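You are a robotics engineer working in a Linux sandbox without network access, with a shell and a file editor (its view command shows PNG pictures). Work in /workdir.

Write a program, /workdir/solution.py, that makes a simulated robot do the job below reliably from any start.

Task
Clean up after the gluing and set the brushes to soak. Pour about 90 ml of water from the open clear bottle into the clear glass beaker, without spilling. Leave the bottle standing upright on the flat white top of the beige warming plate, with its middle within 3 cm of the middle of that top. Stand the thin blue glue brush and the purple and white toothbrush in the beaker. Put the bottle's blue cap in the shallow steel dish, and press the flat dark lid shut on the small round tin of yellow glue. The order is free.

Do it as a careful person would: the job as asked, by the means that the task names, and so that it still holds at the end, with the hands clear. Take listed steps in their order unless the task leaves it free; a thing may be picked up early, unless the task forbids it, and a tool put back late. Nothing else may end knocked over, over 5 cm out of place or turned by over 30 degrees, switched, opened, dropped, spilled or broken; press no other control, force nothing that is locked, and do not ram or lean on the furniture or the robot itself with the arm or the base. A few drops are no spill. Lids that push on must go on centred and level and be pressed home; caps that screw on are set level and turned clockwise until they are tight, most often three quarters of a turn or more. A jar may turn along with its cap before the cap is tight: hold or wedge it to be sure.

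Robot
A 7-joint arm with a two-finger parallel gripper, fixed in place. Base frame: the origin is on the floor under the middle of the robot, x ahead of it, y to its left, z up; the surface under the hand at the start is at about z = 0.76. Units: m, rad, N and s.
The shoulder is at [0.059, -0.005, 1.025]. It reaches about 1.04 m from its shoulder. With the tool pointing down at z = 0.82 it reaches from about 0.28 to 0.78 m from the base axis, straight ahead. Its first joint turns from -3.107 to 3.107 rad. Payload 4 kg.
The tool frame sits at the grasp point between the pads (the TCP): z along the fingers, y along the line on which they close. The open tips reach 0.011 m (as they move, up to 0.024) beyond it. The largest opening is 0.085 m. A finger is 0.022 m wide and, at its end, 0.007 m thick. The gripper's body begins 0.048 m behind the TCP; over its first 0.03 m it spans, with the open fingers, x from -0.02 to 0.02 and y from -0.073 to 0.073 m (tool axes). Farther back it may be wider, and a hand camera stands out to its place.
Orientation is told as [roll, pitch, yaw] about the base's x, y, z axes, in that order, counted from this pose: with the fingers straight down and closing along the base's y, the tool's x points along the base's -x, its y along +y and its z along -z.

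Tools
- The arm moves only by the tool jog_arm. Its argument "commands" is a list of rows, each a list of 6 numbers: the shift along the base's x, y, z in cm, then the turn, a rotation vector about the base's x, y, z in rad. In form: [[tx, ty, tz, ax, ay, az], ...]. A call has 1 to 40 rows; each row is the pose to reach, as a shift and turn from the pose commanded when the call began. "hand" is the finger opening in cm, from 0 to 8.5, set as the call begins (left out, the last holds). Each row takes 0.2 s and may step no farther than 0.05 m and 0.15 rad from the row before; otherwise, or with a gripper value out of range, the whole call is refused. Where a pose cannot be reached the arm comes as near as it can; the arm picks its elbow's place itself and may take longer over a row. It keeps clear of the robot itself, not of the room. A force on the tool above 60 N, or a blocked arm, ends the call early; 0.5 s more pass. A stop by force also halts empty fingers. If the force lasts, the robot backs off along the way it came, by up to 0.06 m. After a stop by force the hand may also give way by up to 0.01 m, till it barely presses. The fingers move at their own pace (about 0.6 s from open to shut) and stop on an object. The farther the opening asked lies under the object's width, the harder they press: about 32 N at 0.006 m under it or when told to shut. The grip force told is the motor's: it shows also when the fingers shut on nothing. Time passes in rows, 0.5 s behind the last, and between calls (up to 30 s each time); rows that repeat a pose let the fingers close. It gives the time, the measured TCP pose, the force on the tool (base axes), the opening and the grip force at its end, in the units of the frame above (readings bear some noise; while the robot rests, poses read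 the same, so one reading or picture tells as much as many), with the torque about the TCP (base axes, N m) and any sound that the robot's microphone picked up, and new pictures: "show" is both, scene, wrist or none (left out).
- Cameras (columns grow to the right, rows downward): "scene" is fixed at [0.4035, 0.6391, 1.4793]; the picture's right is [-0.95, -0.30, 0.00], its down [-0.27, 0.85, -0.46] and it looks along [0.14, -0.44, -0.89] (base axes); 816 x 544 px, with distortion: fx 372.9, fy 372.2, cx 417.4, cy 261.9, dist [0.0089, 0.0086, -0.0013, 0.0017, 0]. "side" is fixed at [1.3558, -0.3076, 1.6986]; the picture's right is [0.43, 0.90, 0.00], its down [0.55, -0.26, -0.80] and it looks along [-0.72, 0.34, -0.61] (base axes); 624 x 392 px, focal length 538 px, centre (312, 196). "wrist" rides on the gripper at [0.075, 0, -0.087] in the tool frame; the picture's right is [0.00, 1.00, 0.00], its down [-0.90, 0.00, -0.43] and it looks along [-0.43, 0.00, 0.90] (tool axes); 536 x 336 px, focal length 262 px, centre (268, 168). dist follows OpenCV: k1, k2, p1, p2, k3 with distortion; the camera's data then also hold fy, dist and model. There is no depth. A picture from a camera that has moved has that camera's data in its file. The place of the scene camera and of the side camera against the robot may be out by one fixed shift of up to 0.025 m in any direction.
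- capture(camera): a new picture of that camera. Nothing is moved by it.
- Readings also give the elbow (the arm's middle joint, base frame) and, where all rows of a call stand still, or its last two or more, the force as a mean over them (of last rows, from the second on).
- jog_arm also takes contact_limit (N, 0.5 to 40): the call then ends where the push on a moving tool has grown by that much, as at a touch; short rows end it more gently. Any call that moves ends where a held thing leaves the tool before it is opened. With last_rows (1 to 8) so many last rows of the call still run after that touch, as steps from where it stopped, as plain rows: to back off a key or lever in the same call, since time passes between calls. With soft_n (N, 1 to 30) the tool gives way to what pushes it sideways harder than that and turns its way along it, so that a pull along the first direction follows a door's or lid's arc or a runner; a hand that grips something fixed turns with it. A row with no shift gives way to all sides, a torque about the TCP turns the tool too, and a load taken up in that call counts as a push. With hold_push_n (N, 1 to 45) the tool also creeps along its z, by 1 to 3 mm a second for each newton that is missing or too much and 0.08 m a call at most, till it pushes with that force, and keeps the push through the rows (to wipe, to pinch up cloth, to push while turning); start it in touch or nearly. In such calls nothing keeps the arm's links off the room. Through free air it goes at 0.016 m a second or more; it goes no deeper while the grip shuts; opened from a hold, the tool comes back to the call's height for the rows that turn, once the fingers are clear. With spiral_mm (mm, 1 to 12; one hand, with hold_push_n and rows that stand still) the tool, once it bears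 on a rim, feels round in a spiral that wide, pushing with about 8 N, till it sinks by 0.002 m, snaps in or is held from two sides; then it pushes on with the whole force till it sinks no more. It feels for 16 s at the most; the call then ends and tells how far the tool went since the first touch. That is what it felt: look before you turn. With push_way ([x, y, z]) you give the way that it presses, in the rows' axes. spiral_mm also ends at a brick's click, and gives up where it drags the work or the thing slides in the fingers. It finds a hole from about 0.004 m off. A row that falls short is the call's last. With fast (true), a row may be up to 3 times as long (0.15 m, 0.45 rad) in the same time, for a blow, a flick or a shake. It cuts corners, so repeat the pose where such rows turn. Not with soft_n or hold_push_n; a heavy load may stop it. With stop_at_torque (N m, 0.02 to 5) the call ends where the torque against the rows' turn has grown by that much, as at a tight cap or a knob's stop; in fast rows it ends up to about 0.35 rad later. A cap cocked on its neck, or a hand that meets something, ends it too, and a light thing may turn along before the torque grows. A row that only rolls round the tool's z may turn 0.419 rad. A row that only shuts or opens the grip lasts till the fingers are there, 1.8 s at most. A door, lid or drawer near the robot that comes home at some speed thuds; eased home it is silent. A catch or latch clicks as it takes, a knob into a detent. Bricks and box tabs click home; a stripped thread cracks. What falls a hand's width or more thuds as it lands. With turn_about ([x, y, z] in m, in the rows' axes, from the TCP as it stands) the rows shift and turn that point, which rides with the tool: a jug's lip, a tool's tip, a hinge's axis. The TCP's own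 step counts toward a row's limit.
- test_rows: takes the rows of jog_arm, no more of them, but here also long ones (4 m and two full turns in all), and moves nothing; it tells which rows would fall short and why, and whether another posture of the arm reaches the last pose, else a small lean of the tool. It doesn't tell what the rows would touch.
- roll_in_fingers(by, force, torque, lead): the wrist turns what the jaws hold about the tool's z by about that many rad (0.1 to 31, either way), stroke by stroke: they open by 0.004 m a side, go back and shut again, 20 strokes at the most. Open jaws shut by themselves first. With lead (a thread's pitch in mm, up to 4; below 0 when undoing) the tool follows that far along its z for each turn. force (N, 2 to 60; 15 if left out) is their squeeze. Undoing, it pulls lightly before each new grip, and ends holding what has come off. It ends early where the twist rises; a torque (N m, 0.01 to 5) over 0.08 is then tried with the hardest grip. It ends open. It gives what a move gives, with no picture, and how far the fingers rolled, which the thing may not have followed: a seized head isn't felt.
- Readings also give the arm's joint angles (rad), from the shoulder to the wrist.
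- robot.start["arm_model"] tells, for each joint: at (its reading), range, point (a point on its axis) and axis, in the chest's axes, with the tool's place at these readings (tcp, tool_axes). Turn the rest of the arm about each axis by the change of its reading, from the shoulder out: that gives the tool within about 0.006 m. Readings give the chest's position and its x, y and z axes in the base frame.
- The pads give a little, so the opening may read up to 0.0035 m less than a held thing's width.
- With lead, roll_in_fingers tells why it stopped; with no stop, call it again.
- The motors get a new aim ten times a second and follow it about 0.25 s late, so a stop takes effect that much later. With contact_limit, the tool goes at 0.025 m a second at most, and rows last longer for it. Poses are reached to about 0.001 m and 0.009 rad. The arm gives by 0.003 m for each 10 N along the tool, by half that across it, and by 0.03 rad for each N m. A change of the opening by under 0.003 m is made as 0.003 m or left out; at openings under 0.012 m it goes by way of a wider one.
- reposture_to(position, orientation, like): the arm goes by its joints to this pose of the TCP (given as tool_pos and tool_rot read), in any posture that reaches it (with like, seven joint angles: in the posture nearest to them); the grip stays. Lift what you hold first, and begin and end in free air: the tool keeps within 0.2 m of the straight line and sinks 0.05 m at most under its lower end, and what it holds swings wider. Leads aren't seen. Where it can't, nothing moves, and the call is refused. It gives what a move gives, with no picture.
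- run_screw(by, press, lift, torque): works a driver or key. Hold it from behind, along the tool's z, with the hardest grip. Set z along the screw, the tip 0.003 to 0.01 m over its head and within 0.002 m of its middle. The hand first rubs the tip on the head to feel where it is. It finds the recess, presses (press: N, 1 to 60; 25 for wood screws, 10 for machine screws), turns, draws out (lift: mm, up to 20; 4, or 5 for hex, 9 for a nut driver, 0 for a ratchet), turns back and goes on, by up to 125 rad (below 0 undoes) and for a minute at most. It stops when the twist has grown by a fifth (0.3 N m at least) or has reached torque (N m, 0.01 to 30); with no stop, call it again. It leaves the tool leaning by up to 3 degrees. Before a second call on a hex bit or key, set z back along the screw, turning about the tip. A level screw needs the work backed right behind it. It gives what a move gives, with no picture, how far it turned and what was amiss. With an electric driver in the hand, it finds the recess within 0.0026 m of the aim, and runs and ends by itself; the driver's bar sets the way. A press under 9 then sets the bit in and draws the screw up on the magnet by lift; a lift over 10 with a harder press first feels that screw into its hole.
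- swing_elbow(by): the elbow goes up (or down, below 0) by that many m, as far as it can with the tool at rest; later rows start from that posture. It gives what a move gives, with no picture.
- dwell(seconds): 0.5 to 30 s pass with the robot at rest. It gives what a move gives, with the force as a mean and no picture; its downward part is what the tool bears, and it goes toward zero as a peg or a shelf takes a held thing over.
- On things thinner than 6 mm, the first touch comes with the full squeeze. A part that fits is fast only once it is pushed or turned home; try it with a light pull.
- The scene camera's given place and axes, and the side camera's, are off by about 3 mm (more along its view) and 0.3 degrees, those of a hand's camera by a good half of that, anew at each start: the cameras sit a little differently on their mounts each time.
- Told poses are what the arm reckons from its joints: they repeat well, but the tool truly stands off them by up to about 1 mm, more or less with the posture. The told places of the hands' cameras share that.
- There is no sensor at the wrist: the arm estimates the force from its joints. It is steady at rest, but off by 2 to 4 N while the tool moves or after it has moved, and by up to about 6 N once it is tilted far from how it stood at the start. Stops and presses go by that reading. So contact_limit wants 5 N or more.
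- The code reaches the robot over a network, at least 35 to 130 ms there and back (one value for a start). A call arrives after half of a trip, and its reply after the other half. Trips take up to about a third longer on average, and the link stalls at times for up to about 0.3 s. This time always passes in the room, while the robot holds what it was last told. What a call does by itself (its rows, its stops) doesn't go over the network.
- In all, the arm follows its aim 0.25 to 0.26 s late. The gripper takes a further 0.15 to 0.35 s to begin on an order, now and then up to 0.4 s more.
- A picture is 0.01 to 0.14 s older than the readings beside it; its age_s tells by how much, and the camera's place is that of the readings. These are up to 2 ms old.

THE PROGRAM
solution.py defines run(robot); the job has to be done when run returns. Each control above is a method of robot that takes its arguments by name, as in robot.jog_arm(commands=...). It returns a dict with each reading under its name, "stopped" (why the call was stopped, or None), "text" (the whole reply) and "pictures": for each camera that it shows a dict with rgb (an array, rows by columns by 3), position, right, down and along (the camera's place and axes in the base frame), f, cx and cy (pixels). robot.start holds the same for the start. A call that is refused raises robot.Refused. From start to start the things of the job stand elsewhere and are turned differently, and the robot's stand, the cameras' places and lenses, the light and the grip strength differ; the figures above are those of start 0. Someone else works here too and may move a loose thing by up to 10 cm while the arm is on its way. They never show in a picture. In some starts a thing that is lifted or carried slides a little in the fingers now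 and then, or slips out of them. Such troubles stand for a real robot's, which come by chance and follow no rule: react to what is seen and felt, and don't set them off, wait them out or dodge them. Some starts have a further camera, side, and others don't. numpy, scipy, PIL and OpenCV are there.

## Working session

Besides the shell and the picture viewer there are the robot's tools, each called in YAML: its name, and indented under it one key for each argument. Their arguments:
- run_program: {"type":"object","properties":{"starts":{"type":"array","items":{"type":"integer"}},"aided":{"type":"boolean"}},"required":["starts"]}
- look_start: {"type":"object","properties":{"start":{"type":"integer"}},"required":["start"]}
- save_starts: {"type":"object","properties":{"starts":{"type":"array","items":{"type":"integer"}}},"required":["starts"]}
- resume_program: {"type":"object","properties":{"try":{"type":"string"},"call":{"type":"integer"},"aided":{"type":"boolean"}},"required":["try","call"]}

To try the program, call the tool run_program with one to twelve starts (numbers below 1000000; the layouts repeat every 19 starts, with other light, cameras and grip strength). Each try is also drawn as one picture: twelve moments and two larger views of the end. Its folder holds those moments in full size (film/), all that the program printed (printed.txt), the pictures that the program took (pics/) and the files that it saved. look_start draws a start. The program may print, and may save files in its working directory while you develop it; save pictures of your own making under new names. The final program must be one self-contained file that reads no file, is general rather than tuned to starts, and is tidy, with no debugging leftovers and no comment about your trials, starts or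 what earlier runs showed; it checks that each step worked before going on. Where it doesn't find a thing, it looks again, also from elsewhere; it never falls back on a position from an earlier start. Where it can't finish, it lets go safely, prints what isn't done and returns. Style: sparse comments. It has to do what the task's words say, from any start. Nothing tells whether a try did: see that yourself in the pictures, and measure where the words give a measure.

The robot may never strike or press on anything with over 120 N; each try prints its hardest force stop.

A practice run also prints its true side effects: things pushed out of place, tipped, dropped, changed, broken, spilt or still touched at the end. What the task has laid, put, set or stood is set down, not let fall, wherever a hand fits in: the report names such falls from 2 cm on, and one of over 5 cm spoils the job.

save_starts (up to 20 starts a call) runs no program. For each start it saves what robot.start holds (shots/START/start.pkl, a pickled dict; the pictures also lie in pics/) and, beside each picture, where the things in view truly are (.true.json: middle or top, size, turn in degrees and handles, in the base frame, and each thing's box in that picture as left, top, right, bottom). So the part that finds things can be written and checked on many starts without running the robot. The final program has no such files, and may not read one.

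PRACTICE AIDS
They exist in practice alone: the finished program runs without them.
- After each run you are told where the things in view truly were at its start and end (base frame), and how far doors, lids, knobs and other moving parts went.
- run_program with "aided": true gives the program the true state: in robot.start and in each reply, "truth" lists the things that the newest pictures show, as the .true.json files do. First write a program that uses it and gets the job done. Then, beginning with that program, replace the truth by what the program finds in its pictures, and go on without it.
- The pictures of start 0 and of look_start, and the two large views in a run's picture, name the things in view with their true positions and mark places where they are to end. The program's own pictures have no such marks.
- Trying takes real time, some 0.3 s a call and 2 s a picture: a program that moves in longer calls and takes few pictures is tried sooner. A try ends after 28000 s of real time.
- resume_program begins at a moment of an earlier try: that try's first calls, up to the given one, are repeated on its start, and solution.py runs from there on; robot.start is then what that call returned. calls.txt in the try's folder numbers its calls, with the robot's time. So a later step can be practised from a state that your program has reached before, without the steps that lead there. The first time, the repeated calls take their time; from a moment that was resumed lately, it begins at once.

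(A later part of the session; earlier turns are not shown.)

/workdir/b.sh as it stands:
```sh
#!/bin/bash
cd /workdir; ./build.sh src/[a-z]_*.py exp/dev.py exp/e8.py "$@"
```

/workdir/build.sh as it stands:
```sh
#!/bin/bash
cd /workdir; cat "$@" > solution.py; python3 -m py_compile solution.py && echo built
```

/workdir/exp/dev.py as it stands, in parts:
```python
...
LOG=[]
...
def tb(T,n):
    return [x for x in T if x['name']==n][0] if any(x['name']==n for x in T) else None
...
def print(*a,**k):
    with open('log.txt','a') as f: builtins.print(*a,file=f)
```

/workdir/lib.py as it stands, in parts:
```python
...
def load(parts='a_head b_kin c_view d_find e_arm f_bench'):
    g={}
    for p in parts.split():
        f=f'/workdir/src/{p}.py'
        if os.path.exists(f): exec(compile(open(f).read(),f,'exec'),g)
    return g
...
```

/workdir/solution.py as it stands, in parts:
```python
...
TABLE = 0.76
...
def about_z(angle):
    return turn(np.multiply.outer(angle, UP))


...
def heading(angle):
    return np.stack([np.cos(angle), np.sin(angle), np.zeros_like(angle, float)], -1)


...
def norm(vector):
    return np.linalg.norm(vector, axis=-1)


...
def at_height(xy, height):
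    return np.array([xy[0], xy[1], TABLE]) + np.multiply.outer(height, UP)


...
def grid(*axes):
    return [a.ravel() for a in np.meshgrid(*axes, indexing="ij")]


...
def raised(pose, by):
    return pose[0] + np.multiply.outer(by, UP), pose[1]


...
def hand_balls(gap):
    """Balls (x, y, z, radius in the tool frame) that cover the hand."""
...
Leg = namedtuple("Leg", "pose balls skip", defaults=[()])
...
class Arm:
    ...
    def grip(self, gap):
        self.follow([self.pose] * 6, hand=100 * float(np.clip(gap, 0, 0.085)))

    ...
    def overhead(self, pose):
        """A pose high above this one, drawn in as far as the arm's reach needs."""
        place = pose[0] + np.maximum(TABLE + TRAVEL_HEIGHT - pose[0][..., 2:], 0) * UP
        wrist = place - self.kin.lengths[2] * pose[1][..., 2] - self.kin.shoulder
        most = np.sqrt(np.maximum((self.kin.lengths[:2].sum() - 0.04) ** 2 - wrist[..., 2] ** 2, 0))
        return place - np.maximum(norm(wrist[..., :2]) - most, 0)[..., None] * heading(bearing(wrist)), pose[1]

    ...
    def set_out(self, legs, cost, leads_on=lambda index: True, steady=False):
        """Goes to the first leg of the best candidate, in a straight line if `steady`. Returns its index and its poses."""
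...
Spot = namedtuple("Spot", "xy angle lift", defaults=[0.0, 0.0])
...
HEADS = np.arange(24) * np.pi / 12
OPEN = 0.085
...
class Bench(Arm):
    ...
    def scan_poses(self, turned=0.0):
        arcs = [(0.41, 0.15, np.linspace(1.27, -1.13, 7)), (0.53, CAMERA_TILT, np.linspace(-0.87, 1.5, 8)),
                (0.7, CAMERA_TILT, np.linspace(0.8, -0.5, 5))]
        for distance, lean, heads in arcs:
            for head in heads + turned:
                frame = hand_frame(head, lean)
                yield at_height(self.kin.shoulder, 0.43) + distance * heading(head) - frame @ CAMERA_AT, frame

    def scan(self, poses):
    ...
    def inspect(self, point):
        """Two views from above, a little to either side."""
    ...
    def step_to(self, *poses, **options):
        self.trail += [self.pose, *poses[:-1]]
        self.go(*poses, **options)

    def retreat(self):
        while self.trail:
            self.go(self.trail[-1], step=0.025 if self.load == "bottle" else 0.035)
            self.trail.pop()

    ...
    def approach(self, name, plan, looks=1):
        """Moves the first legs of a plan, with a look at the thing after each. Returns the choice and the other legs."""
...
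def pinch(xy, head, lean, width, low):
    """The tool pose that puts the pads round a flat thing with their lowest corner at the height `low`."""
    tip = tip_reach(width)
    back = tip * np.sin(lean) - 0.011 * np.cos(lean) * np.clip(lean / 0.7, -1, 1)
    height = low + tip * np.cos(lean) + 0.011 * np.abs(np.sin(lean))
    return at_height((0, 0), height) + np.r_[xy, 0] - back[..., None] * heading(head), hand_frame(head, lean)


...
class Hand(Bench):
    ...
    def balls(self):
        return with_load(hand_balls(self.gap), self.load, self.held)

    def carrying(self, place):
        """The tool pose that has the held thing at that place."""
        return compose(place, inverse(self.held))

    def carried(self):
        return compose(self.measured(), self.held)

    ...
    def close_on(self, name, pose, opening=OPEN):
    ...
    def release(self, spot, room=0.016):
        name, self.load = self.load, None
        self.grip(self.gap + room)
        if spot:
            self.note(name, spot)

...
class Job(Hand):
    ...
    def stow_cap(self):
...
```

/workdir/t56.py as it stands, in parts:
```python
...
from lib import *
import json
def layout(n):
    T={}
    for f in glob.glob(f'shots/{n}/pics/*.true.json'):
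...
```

View /workdir/v/s.jpg

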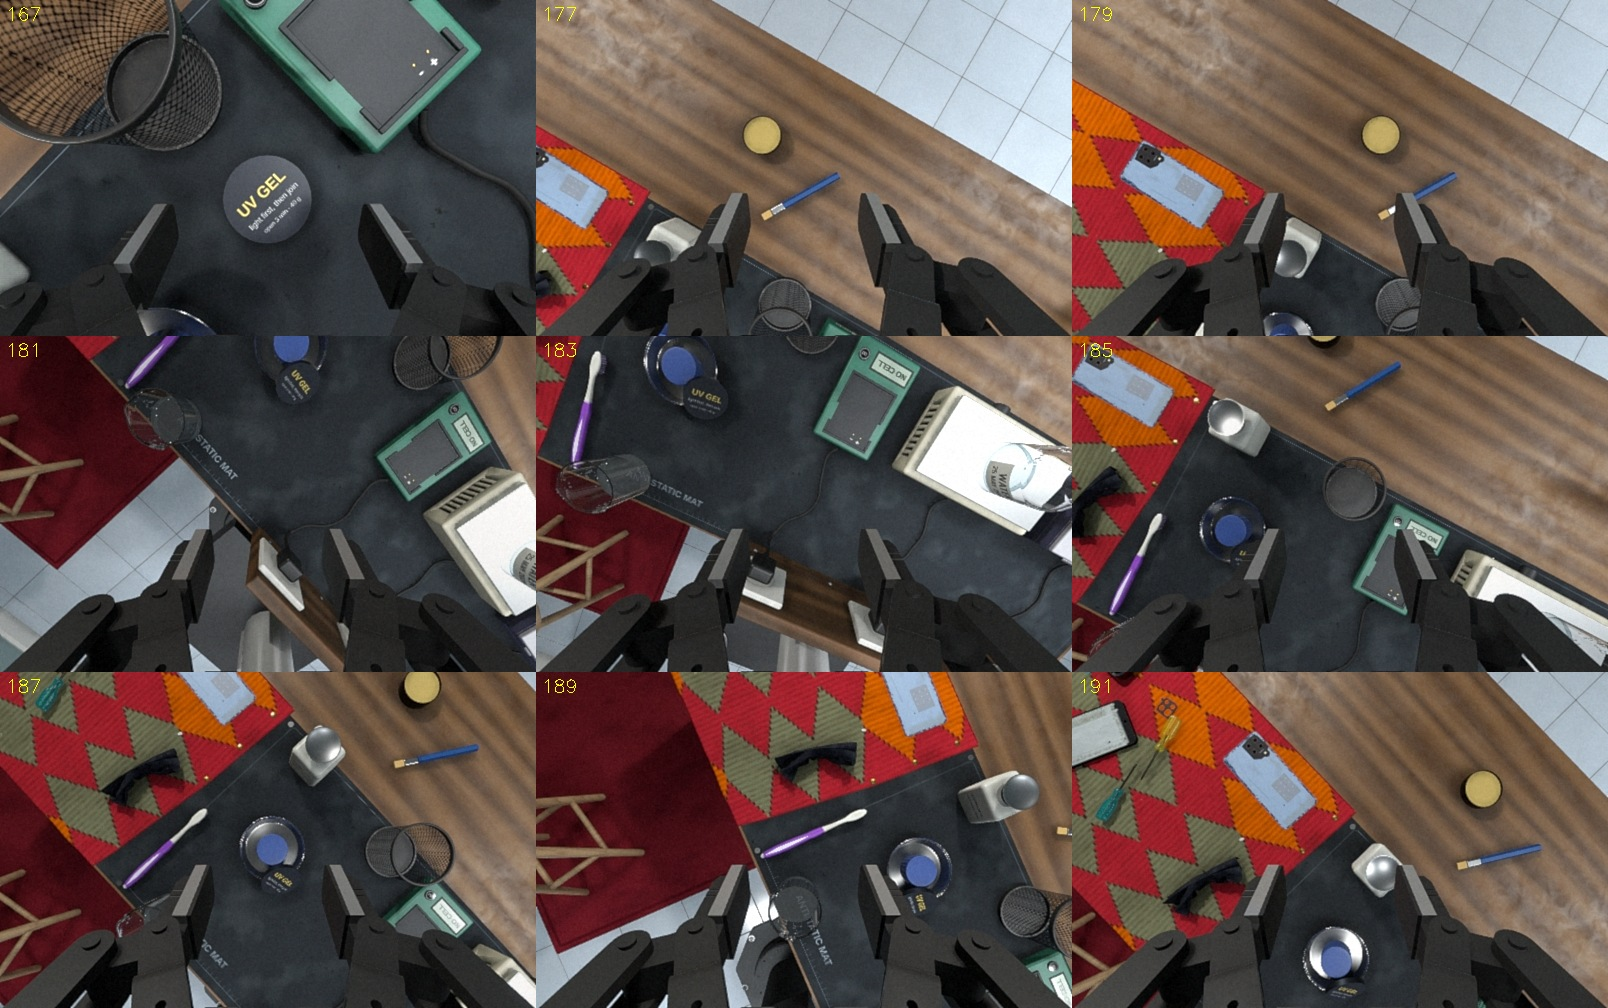

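```bash
cd /workdir && cat src/b_kin.py; cat dry.py; cat t52.py; cat ed.py; cat exp/r_side.py
```

```text
# ---------------------------------------------------------------- arm model

class Kinematics:
    """Works on many postures at once."""

    def __init__(self, start):
        model, chest = start["arm_model"], np.array(start["chest position"])
        self.at, self.limits = np.array(model["at"]), np.array(model["range"])
        self.points, self.axes = np.array(model["point"]) + chest, unit(np.array(model["axis"], float))
        self.tcp, self.frame = np.array(model["tcp"]) + chest, np.array(model["tool_axes"]).T
        self.skew = np.array([np.cross(np.eye(3), a) for a in self.axes])
        self.shoulder = np.r_[self.points[0, :2], self.points[1, 2]]
        self.lengths = norm(np.diff([self.shoulder, self.points[3], self.points[5], self.tcp], axis=0))

    def forward(self, q):
        sine, versine = np.sin(q - self.at)[..., None, None], 1 - np.cos(q - self.at)[..., None, None]
        turns = np.eye(3) + sine * self.skew + versine * (self.skew @ self.skew)
        frame, shift = np.broadcast_to(np.eye(3), (len(q), 3, 3)), np.zeros((len(q), 3))
        points, axes = np.empty((len(q), 7, 3)), np.empty((len(q), 7, 3))
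        for j in range(7):
            points[:, j], axes[:, j] = frame @ self.points[j] + shift, frame @ self.axes[j]
            frame = frame @ turns[:, j]
            shift = points[:, j] - frame @ self.points[j]
        return frame @ self.tcp + shift, frame @ self.frame, points, axes

    def track(self, q, pose, rounds=3):
        """Least joint motion to the pose, as the arm's own controller makes it."""
        for n in range(rounds + 1):
            tcp, frame, points, axes = self.forward(q)
            spin = 0.5 * np.cross(flipped(frame), flipped(np.broadcast_to(pose[1], frame.shape))).sum(1)
            error = np.concatenate([pose[0] - tcp, 0.3 * spin], -1)
            if n == rounds:
                return q, norm(error), points
            jacobian = np.concatenate([np.cross(axes, tcp[:, None] - points), 0.3 * axes], -1)
            step = apply(jacobian, np.linalg.solve(flipped(jacobian) @ jacobian + 2e-5 * np.eye(6), error[..., None])[..., 0])
            q = q + step * np.minimum(1, 0.5 / np.maximum(np.abs(step).max(1), 1e-9))[:, None]

    def posture(self, pose, swivel):
        """Joint angles for the pose with the elbow swung out of the upright plane by `swivel`."""
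        upper, fore, hand = self.lengths
        reach = pose[0] - hand * pose[1][..., 2] - self.shoulder
        reach = np.broadcast_to(reach, (len(swivel), 3))
        way, length = unit(reach), np.clip(norm(reach), 0.15, upper + fore - 1e-3)
        along = (upper ** 2 - fore ** 2 + length ** 2) / (2 * length)
        out = apply(turn(way * swivel[:, None]), unit(UP - way * way[:, 2:]))
        elbow = way * along[:, None] + out * np.sqrt(upper ** 2 - along ** 2)[:, None]
        side = np.where(np.cos(bearing(elbow) - bearing(reach)) < 0, -1, 1)
        q1, q2 = bearing(elbow * side[:, None]), side * np.arccos(elbow[:, 2] / upper)
        frame = about_z(q1) @ about_y(q2)
        forearm = apply(flipped(frame), unit(reach - elbow))
        q3, q4 = -bearing(forearm), np.arccos(forearm[:, 2])
        rest = flipped(frame @ about_z(-q3) @ about_y(q4)) @ pose[1] @ about_z(np.pi)
        q5, q6 = -bearing(rest[..., 2]), np.arccos(np.clip(rest[:, 2, 2], -1, 1))
        q7 = -np.arctan2(rest[:, 2, 1], -rest[:, 2, 0])
        return self.track(np.stack([q1, q2, q3, q4, q5, q6, q7], -1), pose, 4)[0]

    def slack(self, q):
        return np.minimum(q - self.limits[:, 0], self.limits[:, 1] - q).min(-1)


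def tip_reach(gap):
    """How far the finger tips stand beyond the TCP."""
    return np.sqrt(0.057 ** 2 - (gap / 2 - 0.005) ** 2) - 0.0322


def hand_balls(gap):
    """Balls (x, y, z, radius in the tool frame) that cover the hand."""
    tip, half = tip_reach(gap), gap / 2
    balls = [(0, 0, z, 0.046) for z in (-0.115, -0.15, -0.19, -0.23, -0.27)]
    balls += [(0, 0, -0.075, 0.028), (0.055, 0, -0.11, 0.018), (0, 0, -0.31, 0.062)]
    for s in (-1, 1):
        balls += [(x, s * (half + 0.004), tip - z, 0.006) for x in (-0.006, 0.006) for z in (0.006, 0.016, 0.027)]
        balls += [(0, s * (half + 0.014), tip - 0.044, 0.018), (0, s * (half / 2 + 0.033), tip / 2 - 0.061, 0.021),
                  (0, s * (half / 4 + 0.043), -0.076, 0.022), (0, s * 0.028, -0.08, 0.028),
                  (0.079, s * 0.011, -0.091, 0.022), (-0.044, s * 0.011, -0.091, 0.023),
                  (0.06, s * 0.031, -0.14, 0.023), (0.06, s * 0.01, -0.14, 0.023)]
    return np.array(balls)


class Room:
    """What stands on the bench: fixtures as a field of distances, loose things as upright cylinders."""

    def __init__(self):
        self.cylinders, self.field, self.low, self.cell = {}, np.ones((2, 2, 2)), np.zeros(3), 0.005
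        self.leeway = 0.0

    def furnish(self, patch, heights):
        heights = ndimage.maximum_filter(heights, 2)[::2, ::2]
        self.low, self.cell = at_height(patch.low, 0.0), 2 * patch.cell
        if heights.any():
            empty = heights[..., None] <= np.arange(0, 0.4, self.cell)
            self.field = ndimage.distance_transform_edt(empty, sampling=self.cell).astype(np.float32)

    def clearance(self, centres, radii, skip=()):
        index = np.moveaxis((centres - self.low) / self.cell, -1, 0)
        gap = ndimage.map_coordinates(self.field, index, order=1, mode="nearest")
        for name, parts in self.cylinders.items():
            for xy, radius, top in parts if name not in skip else ():
                flat = np.hypot(centres[..., 0] - xy[0], centres[..., 1] - xy[1]) - radius
                high = centres[..., 2] - TABLE - top
                outside = np.hypot(np.maximum(flat, 0), np.maximum(high, 0))
                gap = np.minimum(gap, outside + np.minimum(np.maximum(flat, high), 0))
        return (gap - radii).min(-1)

    def hand_clearance(self, pose, balls, skip=()):
        centres = pose[0][..., None, :] + balls[:, :3] @ flipped(pose[1])
        big = balls[:, 3] > 0.015
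        floor = (centres[..., big, 2] - balls[big, 3]).min(-1) - TABLE + 0.01
        return np.minimum(self.clearance(centres, balls[:, 3], skip) + self.leeway, floor)

    def arm_clearance(self, points):
        s = np.linspace(0, 1, 6)[:, None]
        upper = points[:, 1, None] * (1 - s[2:]) + points[:, 3, None] * s[2:]
        fore = points[:, 3, None] * (1 - s[1:]) + points[:, 5, None] * s[1:]
        centres = np.concatenate([upper, fore], 1)
        pole = norm(centres[..., :2] - POLE).min(1) - 0.11
        return np.min([self.clearance(centres, 0.06, ["arm"]), centres[..., 2].min(1) - TABLE - 0.16, pole], 0)
exec(open('/workdir/fake.py').read())
import lib,os
if not os.path.exists('fix.pkl'):
    V,T=lib.scan(lib.SCANS[5]); P=Patch(*BENCH,.0025); pl=np.array(T['plate']['centre'][:2])
    mv=[(T[k]['centre'][:2],ROUND[k].radius) for k in ROUND]+[(np.array(T[k]['centre'][:2])+s*heading(np.radians(T[k]['yaw']))[:2],.007) for k in STICK for s in np.linspace(-.5,.5,12)*STICK[k].length]
    H=fixtures(V,P,mv,pl[0]-.15); rel=P.places()-pl
    H[rel[...,0]<-.24]=0; H[(rel[...,0]<-.291)&(rel[...,0]>-.327)&(rel[...,1]<.293)&(rel[...,1]>-.43)]=.176
    for dy in (.23,.03,-.24): H[(rel[...,0]<-.258)&(rel[...,0]>=-.291)&(abs(rel[...,1]-dy)<.024)]=.132
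    pickle.dump((H,pl),open('fix.pkl','wb'))
H0,PL0=pickle.load(open('fix.pkl','rb'))
rel=Patch(*BENCH,.0025).places()-PL0-[.063,.51]
H0[np.abs(rel).max(-1)<.06]=0
def layout(n):
    T={}
    for f in glob.glob(f'shots/{n}/pics/*.true.json'):
        d=json.load(open(f))
        for x in (d if isinstance(d,list) else d.get('things',d)): T[x['name']]=x
    pl=np.array(T['warming plate'].get('centre',T['warming plate'].get('top'))[:2]); S={'pot':Spot(pl+[.058,.318]),'dispenser':Spot(pl+[.063,.51]),'lid':Spot(pl+[-.047,.32])}
    for k,v in lib.NAMES.items():
        if v in T and k!='plate':
            c=np.array(T[v]['centre'][:2]); a=np.radians(T[v]['yaw'])
            S[k]=Spot(c-STICK[k].length/2*heading(a)[:2],a) if k in STICK else Spot(c)
    return pl,S
class Dry(Job):
    def look(s): return None
    def confirm(s,n): return True
    def close_on(s,n,*a):
        s.robot.width=STICK[n].width if n in STICK else 2*ROUND[n].radius; super().close_on(n,*a)
    def release(s,*a): s.robot.width=0; super().release(*a)
    def ways(s,legs,cost,from_here=False):
        for i,p,q,sc in super().ways(legs,cost,from_here):
            ll=([legs[0]._replace(pose=s.pose)] if from_here else [])+[l._replace(pose=take(l.pose,i)) for l in legs]
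            c=min(s.room.hand_clearance(x,b.balls,b.skip) for a,b in zip(ll,ll[1:]) for x in line(a.pose,b.pose,.02,.15))
            s.info=(i,round(float(c)*1000),round(float(s.rehearse(q[None],route([l.pose for l in ll]))[0][0]),2)); yield i,p,q,sc
    def refit(s,v): pass
    def press_lid(s): pass
    def fit(s): pass
    def inspect(s,p): super().inspect(p)
    def set_out(s,*a,**k):
        keep=[]
        if len(a)>2: f=a[2]; a=(*a[:2],lambda i:(keep.append(s.info),f(i))[1])
        r=super().set_out(*a,**k); s.log.append(keep[-1] if keep else s.info); s.last_index=r[0]; return r
    def watch(s): pass
    def flowing(s): return s.carried()[1][2,2]<.1
def make(n,rng=None,cls=Dry):
    pl,S=layout(n); j=cls(Robot()); j.plate=pl; j.log=[]; P=Patch(*BENCH,.0025)
    H=ndimage.shift(H0,np.round((pl-PL0)/P.cell),order=0); j.room.furnish(P,H)
    for k,s in S.items(): j.note(k,s)
    if rng is not None:
        for k in rng.permutation([k for k in S if k not in('pot','dispenser')]):
            for _ in range(30):
                s=Spot(S[k].xy+rng.uniform(.04,.1)*heading(rng.uniform(0,6.3))[:2],S[k].angle+(k in STICK)*rng.uniform(-.5,.5)); j.note(k,s)
                c=np.array([[*xy,TABLE+.008] for xy,r,_ in j.room.cylinders[k]]); r=np.array([r for _,r,_ in j.room.cylinders[k]])
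                if min(j.room.clearance(c[i:i+1]+[[0,0,0]],r[i],[k]) for i in range(len(c)))>.012 and (c[:,0]-r).min()>pl[0]-.315: break
            else: j.note(k,S[k])
    return j

def gauge(*a): return 90.
def fit_ring(v,xy,*a): return xy
"""t52.py seed count [things]: dry runs on real surveyed rooms with one thing moved"""
exec(open('dry.py').read())
ROOMS=sorted(glob.glob('rooms/*.pkl'))
def room(f):
    S,H,pl=pickle.load(open(f,'rb')); j=Dry(Robot()); j.plate=pl; j.log=[]; j.room.furnish(Patch(*BENCH,.0025),H)
    for k,s in S.items(): j.note(k,Spot(*s))
    return j
def shove(j,k,rng):
    home=j.spots[k]; ground=list(j.ground)
    for _ in range(60):
        s=Spot(home.xy+rng.uniform(.04,.1)*heading(rng.uniform(0,6.3))[:2],home.angle+(k in STICK)*rng.uniform(-.5,.5)); j.ground=list(ground); j.note(k,s)
        c=np.array([[*xy,TABLE+.008] for xy,r,_ in j.room.cylinders[k]]); r=np.array([r for _,r,_ in j.room.cylinders[k]])
        if min(j.room.clearance(c[i:i+1],r[i],[k]) for i in range(len(c)))>.008 and (c[:,0]-r).min()>j.plate[0]-.315: return
    j.note(k,home)
STEPS={'bottle':'wp','beaker':'wpgt','cap':'c','dish':'c','tin':'l','lid':'l','glue brush':'g','toothbrush':'gt'}
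def trial(f,k,seed,which=None):
    j=room(f); rng=np.random.default_rng(seed)
    if k: shove(j,k,rng)
    steps=dict(w=(j.pour,()),p=(j.park_bottle,()),c=(j.stow_cap,()),l=(j.shut_tin,()),g=(j.soak,('glue brush',)),t=(j.soak,('toothbrush',)))
    which=which or STEPS[k]; out=[]; bad=False; where=k and (j.spots[k].xy-j.plate).round(3)
    if 'w' not in which: j.note('bottle',Spot(j.plate,0,.074))
    if 'c' not in which and 'w' not in which: j.note('cap',Spot(j.spots['dish'].xy,0,.008))
    for c in which:
        fn,a=steps[c]
        for lee in (0,.003,.006):
            j.log=[]; j.room.leeway=lee
            try: fn(*a); out.append(f"{c}{'+'*int(lee/.003)}{min(x[1] for x in j.log)-int(lee*1000)}"); break
            except Failed as e:
                n=len(j.log)
                try: j.recover()
                except Exception as x: out.append(f'RECOVER {x!r}')
                j.stale.clear()
        else: out.append(f'{c} FAIL@{n}'); bad=True
    return f"{f[6:-4]}(L{int(f[6:-4])%19}) {k} {seed} {where} "+' '.join(out)
if __name__=='__main__':
    seed,count=int(sys.argv[1]),int(sys.argv[2]); names=sys.argv[3].split(',') if len(sys.argv)>3 else list(STEPS)
    if names==['none']:
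        for f in ROOMS[seed::4]: print(trial(f,None,0,'wpclgt'),flush=True)
    else:
      for n in range(seed,seed+count):
        rng=np.random.default_rng(n); print(trial(ROOMS[rng.integers(len(ROOMS))],names[n%len(names)],n),flush=True)
def sub(f,*pairs):
    f='/workdir/'+f; s=open(f).read()
    for a,b in zip(pairs[::2],pairs[1::2]):
        assert s.count(a)==1,(s.count(a),a); s=s.replace(a,b)
    open(f,'w').write(s)

def cut(f,a,b,new):
    """replace from marker a up to (not including) marker b"""
    s=open('/workdir/'+f).read(); assert s.count(a)==1,a; i=s.index(a); k=s.index(b,i) if b else len(s); open('/workdir/'+f,'w').write(s[:i]+new+s[k:])
find_rolled=logged(find_rolled,lambda r:(round(r[0],2),float(round(r[1],2)),r[2].round(3).tolist(),(tb(LOG[-1]["truth"] or [],"cap") or {}).get("tilt")))
class Dev4(Job):
    def best_round(self,name,views,patch,lift):
        r=super().best_round(name,views,patch,lift)
        if name=='cap': print('  score',len(LOG)-1,len(views),round(r[1],2),r[0].round(3))
        return r
    def survey(self):
        super().survey()
        rng=np.random.default_rng(int(1e6*abs(self.spots['cap'].xy[0])))
        xy=self.spots['cap'].xy; head,lean,far,aim=grid(HEADS,[.75,.85,.95],[0,.06,.12],HEADS[::3])
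        grasp=pinch(xy,head,lean,.047,.005); held=compose(inverse(grasp),(at_height(xy,.013),np.eye(3)))
        R=hand_frame(head,lean-1.35); side=(at_height(xy,.027)+far[:,None]*heading(aim)-apply(R,held[0]),R)
        ps=[self.overhead(raised(grasp,.06)),raised(grasp,.06),grasp,raised(grasp,.05),raised(side,.04),side,raised(side,.07),self.overhead(raised(side,.07))]
        b=np.r_[hand_balls(.07),[[0,0,.01,.014]]]
        _,ps=self.set_out([Leg(p,b,['cap']) for p in ps],rng.uniform(0,.5,len(head)))
        self.go(ps[1]); self.close_on('cap',ps[2],.069); self.trail=[]; self.go(ps[3],ps[4],step=.015)
        self.attempt(raised(ps[5],-.008),step=.003,contact_limit=6); self.release(None); self.stale.add('cap'); self.go(ps[6],ps[7],step=.015); self.grip(OPEN)
        print('SIDE: ',xy.round(3))
    def steps(self): return {k:v for k,v in super().steps().items() if 'cap' in k}
Job=Dev4
```

```bash
cd /workdir && for r in 014 017 018 020 021 022 025 026 027 029 035; do for d in runs/${r}_start*; do grep -H -E "stopped on its way|in the fingers|left the tool" $d/printed.txt | cut -c1-150 | head -3; done; done; ls runs | cut -c1-3 | uniq -c | tr '\n' ' '; cat exp/dev.py exp/e8.py | head -80
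```

```text
runs/025_start70008/printed.txt:shut the tin: the arm was stopped on its way
runs/026_start71006/printed.txt:pour the water: the arm was stopped on its way
runs/027_start72003/printed.txt:pour the water: the bottle has slid in the fingers
runs/027_start72003/printed.txt:put the cap in the dish: the cap isn't in the fingers
runs/027_start72004/printed.txt:put the cap in the dish: the arm was stopped on its way
runs/029_start73000/printed.txt:pour the water: the bottle has slid in the fingers
runs/029_start73000/printed.txt:pour the water: the bottle has slid in the fingers
runs/029_start73000/printed.txt:pour the water: the bottle has slid in the fingers
runs/035_start75003/printed.txt:shut the tin: the arm was stopped on its way
runs/035_start75005/printed.txt:pour the water: the bottle has slid in the fingers
runs/035_start75009/printed.txt:shut the tin: the arm was stopped on its way
      1 002       1 003       1 004       1 005       1 006       4 007      12 008       7 009       1 010       6 011       4 012       4 013       8 014       3 015      10 016      12 017      12 018       1 019      12 020      12 021      12 022       4 023       6 024      12 025      12 026      12 027       1 028      12 029       1 030       1 031       4 032       1 033       3 034      12 035 import pickle, time
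LOG=[]
def truth(r):
    return {x['name']:x for x in r['truth']}
def snap(a,tag='',cam='wrist',**kw):
    r=a.robot.capture(camera=cam); pic=r['pictures'][cam]
    LOG.append(dict(tag=tag,cam=cam,pic=pic,pose=a.measured(),gap=a.gap,truth=r.get('truth'),**kw))
    return pic
def save(name='log.pkl'): pickle.dump(LOG,open(name,'wb'))
def brief(r):
    return ' | '.join(l for l in r['text'].split('\n') if not l.startswith(('chest','elbow','joint','tool_','stops so')))
def tb(T,n):
    return [x for x in T if x['name']==n][0] if any(x['name']==n for x in T) else None
def true_room(a,T):
    P=T['warming plate'].get('top',T['warming plate'].get('centre'))
    r=a.room
    r.add('plate',P,0.074,0,(0.07,0.11)); r.add('uv',(P[0],P[1]-0.25),0.06,0,(0.07,0.11))
    r.add('board',(P[0]-0.32,P[1]-0.1),0.17,0,(0.02,0.39))
    for dy in (0.23,0.03,-0.17): r.add(f'plug{dy}',(P[0]-0.279,P[1]+dy),0.126,0,(0.022,0.02))
    r.add('pot',(P[0]+0.058,P[1]+0.318),0.098,0.04); r.add('disp',(P[0]+0.063,P[1]+0.51),0.092,0,(0.029,0.029))
    r.add('charger',(P[0],P[1]+0.2),0.028,0,(0.075,0.048)); r.add('spray',(P[0]+0.27,P[1]-0.2),0.26,0.06)
    for n,k,rad,h in [('rinse bottle','bottle',.035,.136),('lab beaker','beaker',.038,.095),('screw dish','dish',.05,.028),('cap','cap',.024,.026),('tin of ultraviolet glue','tin',.03,.02)]:
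        if n in T: r.add(k,T[n]['centre'],h,rad)
def model_start(robot,n):
    if 'arm_model' not in robot.start: robot.start['arm_model']=MODEL
def look_pose(target,dist,head,dep,under):
    R=hand_frame(head+np.pi,-(np.pi/2-dep-CAMERA_TILT)) if under else hand_frame(head,np.pi/2-dep+CAMERA_TILT)
    al=R@np.array([-0.431,0,0.9024])
    return np.array(target)-al*dist-R@CAMERA_AT,R
def try_look(a,pose,tag,skip=()):
    hb=hand_balls(a.gap)
    sws=np.array([-.9,-.6,-.3,0,.3,.6,.9]); up=(pose[0]*[1,1,0]+[0,0,max(1.08,pose[0][2])],pose[1]); q=a.kin.posture(up,sws)
    _,s,c=a.rehearse(q,route([up,pose]),hb,skip); j=np.argmax(np.minimum(np.minimum(s,10*c),0.2)-0.02*abs(sws))
    if s[j]<0.05 or c[j]<0.012: print('skip',tag,s[j],c[j]); return
    a.reposture(up,q[j]); a.go(up,pose); snap(a,tag); a.go(up)
import builtins
def print(*a,**k):
    with open('log.txt','a') as f: builtins.print(*a,file=f)
import traceback, inspect
def tpose(t):
    return {k:(np.round(v,4).tolist() if not isinstance(v,str) else v) for k,v in t.items() if k not in('name','box','size','handles') and v is not None and not isinstance(v,dict)}
class Dev(Job):
    def look(self):
        r=self.robot.capture(camera='wrist'); pic=r['pictures']['wrist']
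        tag='/'.join(f.function for f in inspect.stack()[1:6] if f.function not in('look_past_load','run','<module>','approach','tried','work'))
        LOG.append(dict(tag=tag,cam='wrist',pic=pic,pose=self.measured(),gap=self.gap,truth=r.get('truth'),load=self.load,held=self.held,spots={k:tuple(v) for k,v in self.spots.items()},t=r.get('t',self.last['t'])))
        if self.load and r.get('truth'):
            t=tb(r['truth'],NAMES[self.load]); c=self.carried()
            mid=placed(c,np.array([STICK[self.load].length/2,0,0]) if self.load in STICK else UP*ROUND[self.load].height/2)
            if t and 'centre' in t and (self.load!='bottle' or norm(np.array(t['centre'])-mid)>.003): print('  held',len(LOG)-1,self.load,'true-exp (tool mm)',(1000*(np.array(t['centre'])-mid)@self.measured()[1]).round(1),round(self.gap,4),self.last['finger_force'])
        return View(pic,self.measured(),self.gap,self.mount)
    def detect(self,name,views,patch,margin=0.,lift=0.):
        old=self.spots.get(name)
        ok=super().detect(name,views,patch,margin,lift)
        if len(views)<10 or not ok:
            t=tb(LOG[-1]['truth'] or [],NAMES[name]); s=self.spots.get(name)
            mid=s and (s.xy+(STICK[name].length/2*heading(s.angle)[:2] if name in STICK else 0))
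            print('  detect',len(LOG)-1,name,len(views),bool(ok),ok and mid.round(4),'moved',ok and old and round(1000*norm(s.xy-old.xy)),'err',ok and t and (1000*(mid-t['centre'][:2])).round(1))
        return ok
    def refit(self,view):
        old=self.held; super().refit(view); c=UP*ROUND[self.load].height
        if old is not self.held or self.load=='lid': print('  refit',len(LOG)-1,old is not self.held,(1000*(placed(self.held,c)-placed(old,c))).round(1),turn_of(self.held[1]@old[1].T).round(3))
    def follow(self,poses,**o):
        ok=super().follow(poses,**o)
        if not ok or 'heard' in self.last['text'] or 'contact_limit' in o and self.load: print('  jog',self.last['t'],'to',poses[-1][0].round(4),'at',self.last['tool_pos'],'load z',self.load and self.carried()[0][2].round(4),'F',self.last['force'],self.gap,self.last['finger_force'],(self.last['stopped'] or '')[:60],self.last['text'].partition('heard')[2][:30].split('\n')[0])
        return ok
    def reposture(self,pose,q):
        try: ok=super().reposture(pose,q)
        except Failed: print('  reposture stopped',self.last['t'],self.last['tool_pos'],self.gap,self.last['stopped'][:60],self.last['text'].partition('heard')[2][:30].split('\n')[0]); raise
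        if not ok or 'heard' in self.last['text']: print('  refused',pose[0].round(2),q.round(2),brief(self.last)[-200:])
        return ok
    def set_out(self,*a,**k):
        t0=time.process_time(); i,p=super().set_out(*a,**k)
        print('  plan',self.last['t'],i,'q',self.joints.round(1),[np.round(v[0],3) for v in self.rehearse(self.joints[None],route(p))],round(time.process_time()-t0,1)); return i,p
    def close_on(self,name,*a):
        super().close_on(name,*a); print('  got',name,self.last['t'],self.gap,self.last['finger_force'])
    def tilt(self,head,a,b,pace):
        super().tilt(head,a,b,pace); print('  tilt',self.last['t'],round(np.degrees(b),1),'left',self.left,'poured',self.poured)
    def tried(self,action,title):
        print(title,getattr(action,'__name__',None) or action.func.__name__,self.last['t']); r=super().tried(action,title); print('  ->',r); return r
```

```bash
cd /workdir && cat exp/r_measure.py; tail -32 exp/e8.py; cat exp/r_close.py | head -30; cat lib.py | head -50
```

```text
import pickle
BEAKER,PLATE=(0.248,0.3),(0.499,-0.13)
def run(robot):
    start=robot.start
    print('arm_model' in start)
    job=Job(robot); job.note('beaker',Spot(np.array(BEAKER))); job.note('bottle',Spot(np.array(PLATE),lift=PLATE_HEIGHT)); job.survey()
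    xy=job.spots['beaker'].xy; out=[]
    head,dep,dist=grid(HEADS,[.3,.4,.5],[.19,.22])
    pose=sighting(hand_frame(head+np.pi,-(np.pi/2-dep-CAMERA_TILT)),at_height(xy,.03),dist[:,None])
    legs=[Leg(job.overhead(pose),hand_balls(OPEN)),Leg(pose,hand_balls(OPEN))]; cost=1.0*dep
    for k in range(3):
        try: i,(_,p)=job.set_out(legs,cost)
        except NoWay: break
        job.step_to(p); out.append((job.look().shot,job.mount,xy)); job.retreat(); cost=cost+np.maximum(1.2-np.abs(wrap(head-head[i])),0)
    pickle.dump(out,open('close.pkl','wb'))
        old=self.held; super().refit(view); c=UP*ROUND[self.load].height
        if old is not self.held or self.load=='lid': print('  refit',len(LOG)-1,old is not self.held,(1000*(placed(self.held,c)-placed(old,c))).round(1),turn_of(self.held[1]@old[1].T).round(3))
    def follow(self,poses,**o):
        ok=super().follow(poses,**o)
        if not ok or 'heard' in self.last['text'] or 'contact_limit' in o and self.load: print('  jog',self.last['t'],'to',poses[-1][0].round(4),'at',self.last['tool_pos'],'load z',self.load and self.carried()[0][2].round(4),'F',self.last['force'],self.gap,self.last['finger_force'],(self.last['stopped'] or '')[:60],self.last['text'].partition('heard')[2][:30].split('\n')[0])
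        return ok
    def reposture(self,pose,q):
        try: ok=super().reposture(pose,q)
        except Failed: print('  reposture stopped',self.last['t'],self.last['tool_pos'],self.gap,self.last['stopped'][:60],self.last['text'].partition('heard')[2][:30].split('\n')[0]); raise
        if not ok or 'heard' in self.last['text']: print('  refused',pose[0].round(2),q.round(2),brief(self.last)[-200:])
        return ok
    def set_out(self,*a,**k):
        t0=time.process_time(); i,p=super().set_out(*a,**k)
        print('  plan',self.last['t'],i,'q',self.joints.round(1),[np.round(v[0],3) for v in self.rehearse(self.joints[None],route(p))],round(time.process_time()-t0,1)); return i,p
    def close_on(self,name,*a):
        super().close_on(name,*a); print('  got',name,self.last['t'],self.gap,self.last['finger_force'])
    def tilt(self,head,a,b,pace):
        super().tilt(head,a,b,pace); print('  tilt',self.last['t'],round(np.degrees(b),1),'left',self.left,'poured',self.poured)
    def tried(self,action,title):
        print(title,getattr(action,'__name__',None) or action.func.__name__,self.last['t']); r=super().tried(action,title); print('  ->',r); return r
def logged(f,n=lambda r:r):
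    def g(*a,**k):
        r=f(*a,**k); print('  ',f.__name__,len(LOG)-1,n(r)); return r
    return g
stirring=logged(stirring,lambda r:round(r,1)); mount_error=logged(mount_error,lambda r:(1000*r@CAMERA_AXES.T).round(1)); gauge=logged(gauge,lambda r:np.round(r,2)); find_standing=logged(find_standing,lambda r:round(r[0],2))
NAMES=dict(bottle='rinse bottle',beaker='lab beaker',cap='cap',dish='screw dish',tin='tin of ultraviolet glue',lid='glue tin lid',pot='tool pot',plate='warming plate')
NAMES.update({'glue brush':'glue brush','toothbrush':'toothbrush'})
Job=Dev; real_run=run
def run(robot):
    try: real_run(robot)
    except Exception: print(traceback.format_exc()); builtins.print('CRASH')
    save(); builtins.print(open('log.txt').read().split('\n')[-2])
class Dev2(Job):
    def park_bottle(self):
        super().park_bottle()
        xy=self.spots['beaker'].xy
        head,dep,dist=grid(HEADS,[.3,.4,.5],[.19,.22])
        pose=sighting(hand_frame(head+np.pi,-(np.pi/2-dep-CAMERA_TILT)),at_height(xy,.03),dist[:,None])
        legs=[Leg(self.overhead(pose),hand_balls(OPEN)),Leg(pose,hand_balls(OPEN))]; cost=1.0*dep
        for k in range(2):
            try: i,(_,p)=self.set_out(legs,cost)
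            except NoWay: return
            self.step_to(p); self.closeup(); self.retreat(); cost=cost+np.maximum(1.2-np.abs(wrap(head-head[i])),0)
    def closeup(self): self.look()
Job=Dev2
import pickle,glob,os,sys,time
import numpy as np
def load(parts='a_head b_kin c_view d_find e_arm f_bench'):
    g={}
    for p in parts.split():
        f=f'/workdir/src/{p}.py'
        if os.path.exists(f): exec(compile(open(f).read(),f,'exec'),g)
    return g
G=load(); globals().update({k:v for k,v in G.items() if not k.startswith('__')})
NAMES=dict(bottle='rinse bottle',beaker='lab beaker',cap='cap',dish='screw dish',tin='tin of ultraviolet glue',lid='glue tin lid',pot='tool pot',plate='warming plate')
NAMES.update({'glue brush':'glue brush','toothbrush':'toothbrush'})
def scan(f,n=None):
    L=pickle.load(open(f,'rb'))[:n]; T={}
    for l in L:
        for x in l['truth'] or []: T.setdefault(x['name'],dict(x,centre=x.get('centre',x.get('top'))))
    return [View(l['pic'],l['pose'],l['gap']) for l in L],{k:T[v] for k,v in NAMES.items() if v in T}
SCANS=sorted(glob.glob('/workdir/runs/009_*/log.pkl'))
OLD=sorted(glob.glob('/workdir/runs/007_*/log.pkl'))
def log(f):
    """log entries with calibrated views l['v'] and truth dict l['T']"""
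    L=pickle.load(open(f if '/' in f else sorted(glob.glob(f'/workdir/runs/*_start{f}/log.pkl'))[-1],'rb'))
    m=mount_error([View(l['pic'],l['pose'],l['gap']) for l in L[:20] if l['gap']>.084]); inv={v:k for k,v in NAMES.items()}
    for l in L:
        l['v']=View(l['pic'],l['pose'],l['gap'],m); l['T']={inv[x['name']]:dict(x,centre=np.array(x.get('centre',x.get('top')))) for x in l['truth'] or [] if x['name'] in inv}
    return L
```

```bash
cd /workdir && cat > exp/r_lean.py <<'E'
import os
SCEN=['dish50','dish20cap','charger_edge','charger_top','tin30','glue','tooth','dish38cap','dish60cap','dish30','charger_edge','cap28']
class Dev5(Job):
    def survey(self):
        super().survey()
        k=SCEN[PICK(self)]; rng=np.random.default_rng(int(1e6*abs(self.spots['tin'].xy[0]))); S=self.spots
        if k.endswith('cap'): self.stow_cap()
        a=HEADS; u=heading(a)[:,:2]; ch=self.plate+[0,.2]
        if k.startswith('dish'): xy,h=S['dish'].xy+int(k[4:6])/1000*u,.045
        elif k=='charger_edge': xy,h=ch+np.c_[rng.uniform(-.04,.02,24),np.full(24,.053)],.04
        elif k=='charger_top': xy,h=ch+rng.uniform(-.015,.015,(24,2)),.04
        elif k=='tin30': xy,h=S['tin'].xy+.034*u,.035
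        elif k=='cap28': xy,h=S['cap'].xy+.028*u,.04
        else:
            s=S['glue brush' if k=='glue' else 'toothbrush']; xy,h=s.xy+rng.uniform(.03,.08,(24,1))*heading(s.angle)[:2]+rng.choice([-.015,.015],(24,1))*heading(s.angle+np.pi/2)[:2],.03
        head,lean=grid(HEADS,[0.,.2,.4])
        def plan():
            grasp=pinch(S['lid'].xy,head,lean,.063,.0015); hover=raised(grasp,.06)
            return [Leg(self.overhead(hover),hand_balls(OPEN)),Leg(hover,hand_balls(OPEN),['lid']),Leg(grasp,hand_balls(OPEN),['lid'])],lean
        self.grip(OPEN); _,(grasp,)=self.approach('lid',plan); self.close_on('lid',grasp); self.retreat()
        i,hd=grid(np.arange(24),HEADS)
        down=self.carrying((np.c_[xy[i],np.full(len(i),TABLE+h)],about_z(hd)))
        n,ps=self.set_out([Leg(self.overhead(down),self.balls()),Leg(down,hand_balls(OPEN))],rng.uniform(0,.3,len(i)))
        self.step_to(ps[1],step=.02); self.spots['lid']=Spot(self.carried()[0][:2]); self.stale.add('lid'); self.release(None,.03); self.retreat()
        print('SCEN',k,xy[i[n]].round(3)); self.scen=k
        AFTER(self)
    def steps(self): return STEPS(self,super().steps())
def PICK(self):
    r=self.robot.capture(camera='wrist')
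    return int(os.path.basename(os.getcwd()).split('start')[-1])%12 if 'start' in os.getcwd() else int(1e5*abs(self.spots['tin'].xy[0]))%12
def AFTER(self):
    xy=self.spots['lid'].xy; poses=list(self.scan_poses())
    nearest=sorted(np.argsort([norm(p[:2]-xy) for p,_ in poses])[:6])
    self.scan([poses[i] for i in nearest]); t=[tb(l['truth'] or [],'glue tin lid') for l in LOG[-6:]]; t=[x for x in t if x]
    print('TRUE',t and t[0]); self.inspect(at_height(t[0]['centre'][:2] if t else xy,.02))
def STEPS(self,s): return {}
Job=Dev5
E
sed -i 's/return int(os.path.basename.*/print(os.getcwd()); return COUNT/' exp/r_lean.py
python3 - <<'E'
import re
s=open('/workdir/exp/r_lean.py').read()
s=s.replace("""    r=self.robot.capture(camera='wrist')
    print(os.getcwd()); return COUNT""","""    import json
    key=min(KEYS,key=lambda k:norm(np.array(k[1])-np.r_[self.spots['tin'].xy,self.spots['beaker'].xy]))
    return key[0]%12""")
import glob,json
K=[]
for n in range(19):
    T={}
    for f in glob.glob(f'/workdir/shots/{n}/pics/*.true.json'):
        d=json.load(open(f))
        for x in (d if isinstance(d,list) else d.get('things',d)): T[x['name']]=x
    K.append((n,[round(v,3) for v in T['tin of ultraviolet glue']['centre'][:2]+T['lab beaker']['centre'][:2]]))
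open('/workdir/exp/r_lean.py','w').write(f"KEYS={K}\n"+s)
E
./b.sh exp/r_lean.py; python3 -c "print(76000%19)"
```

```text
built
0
```

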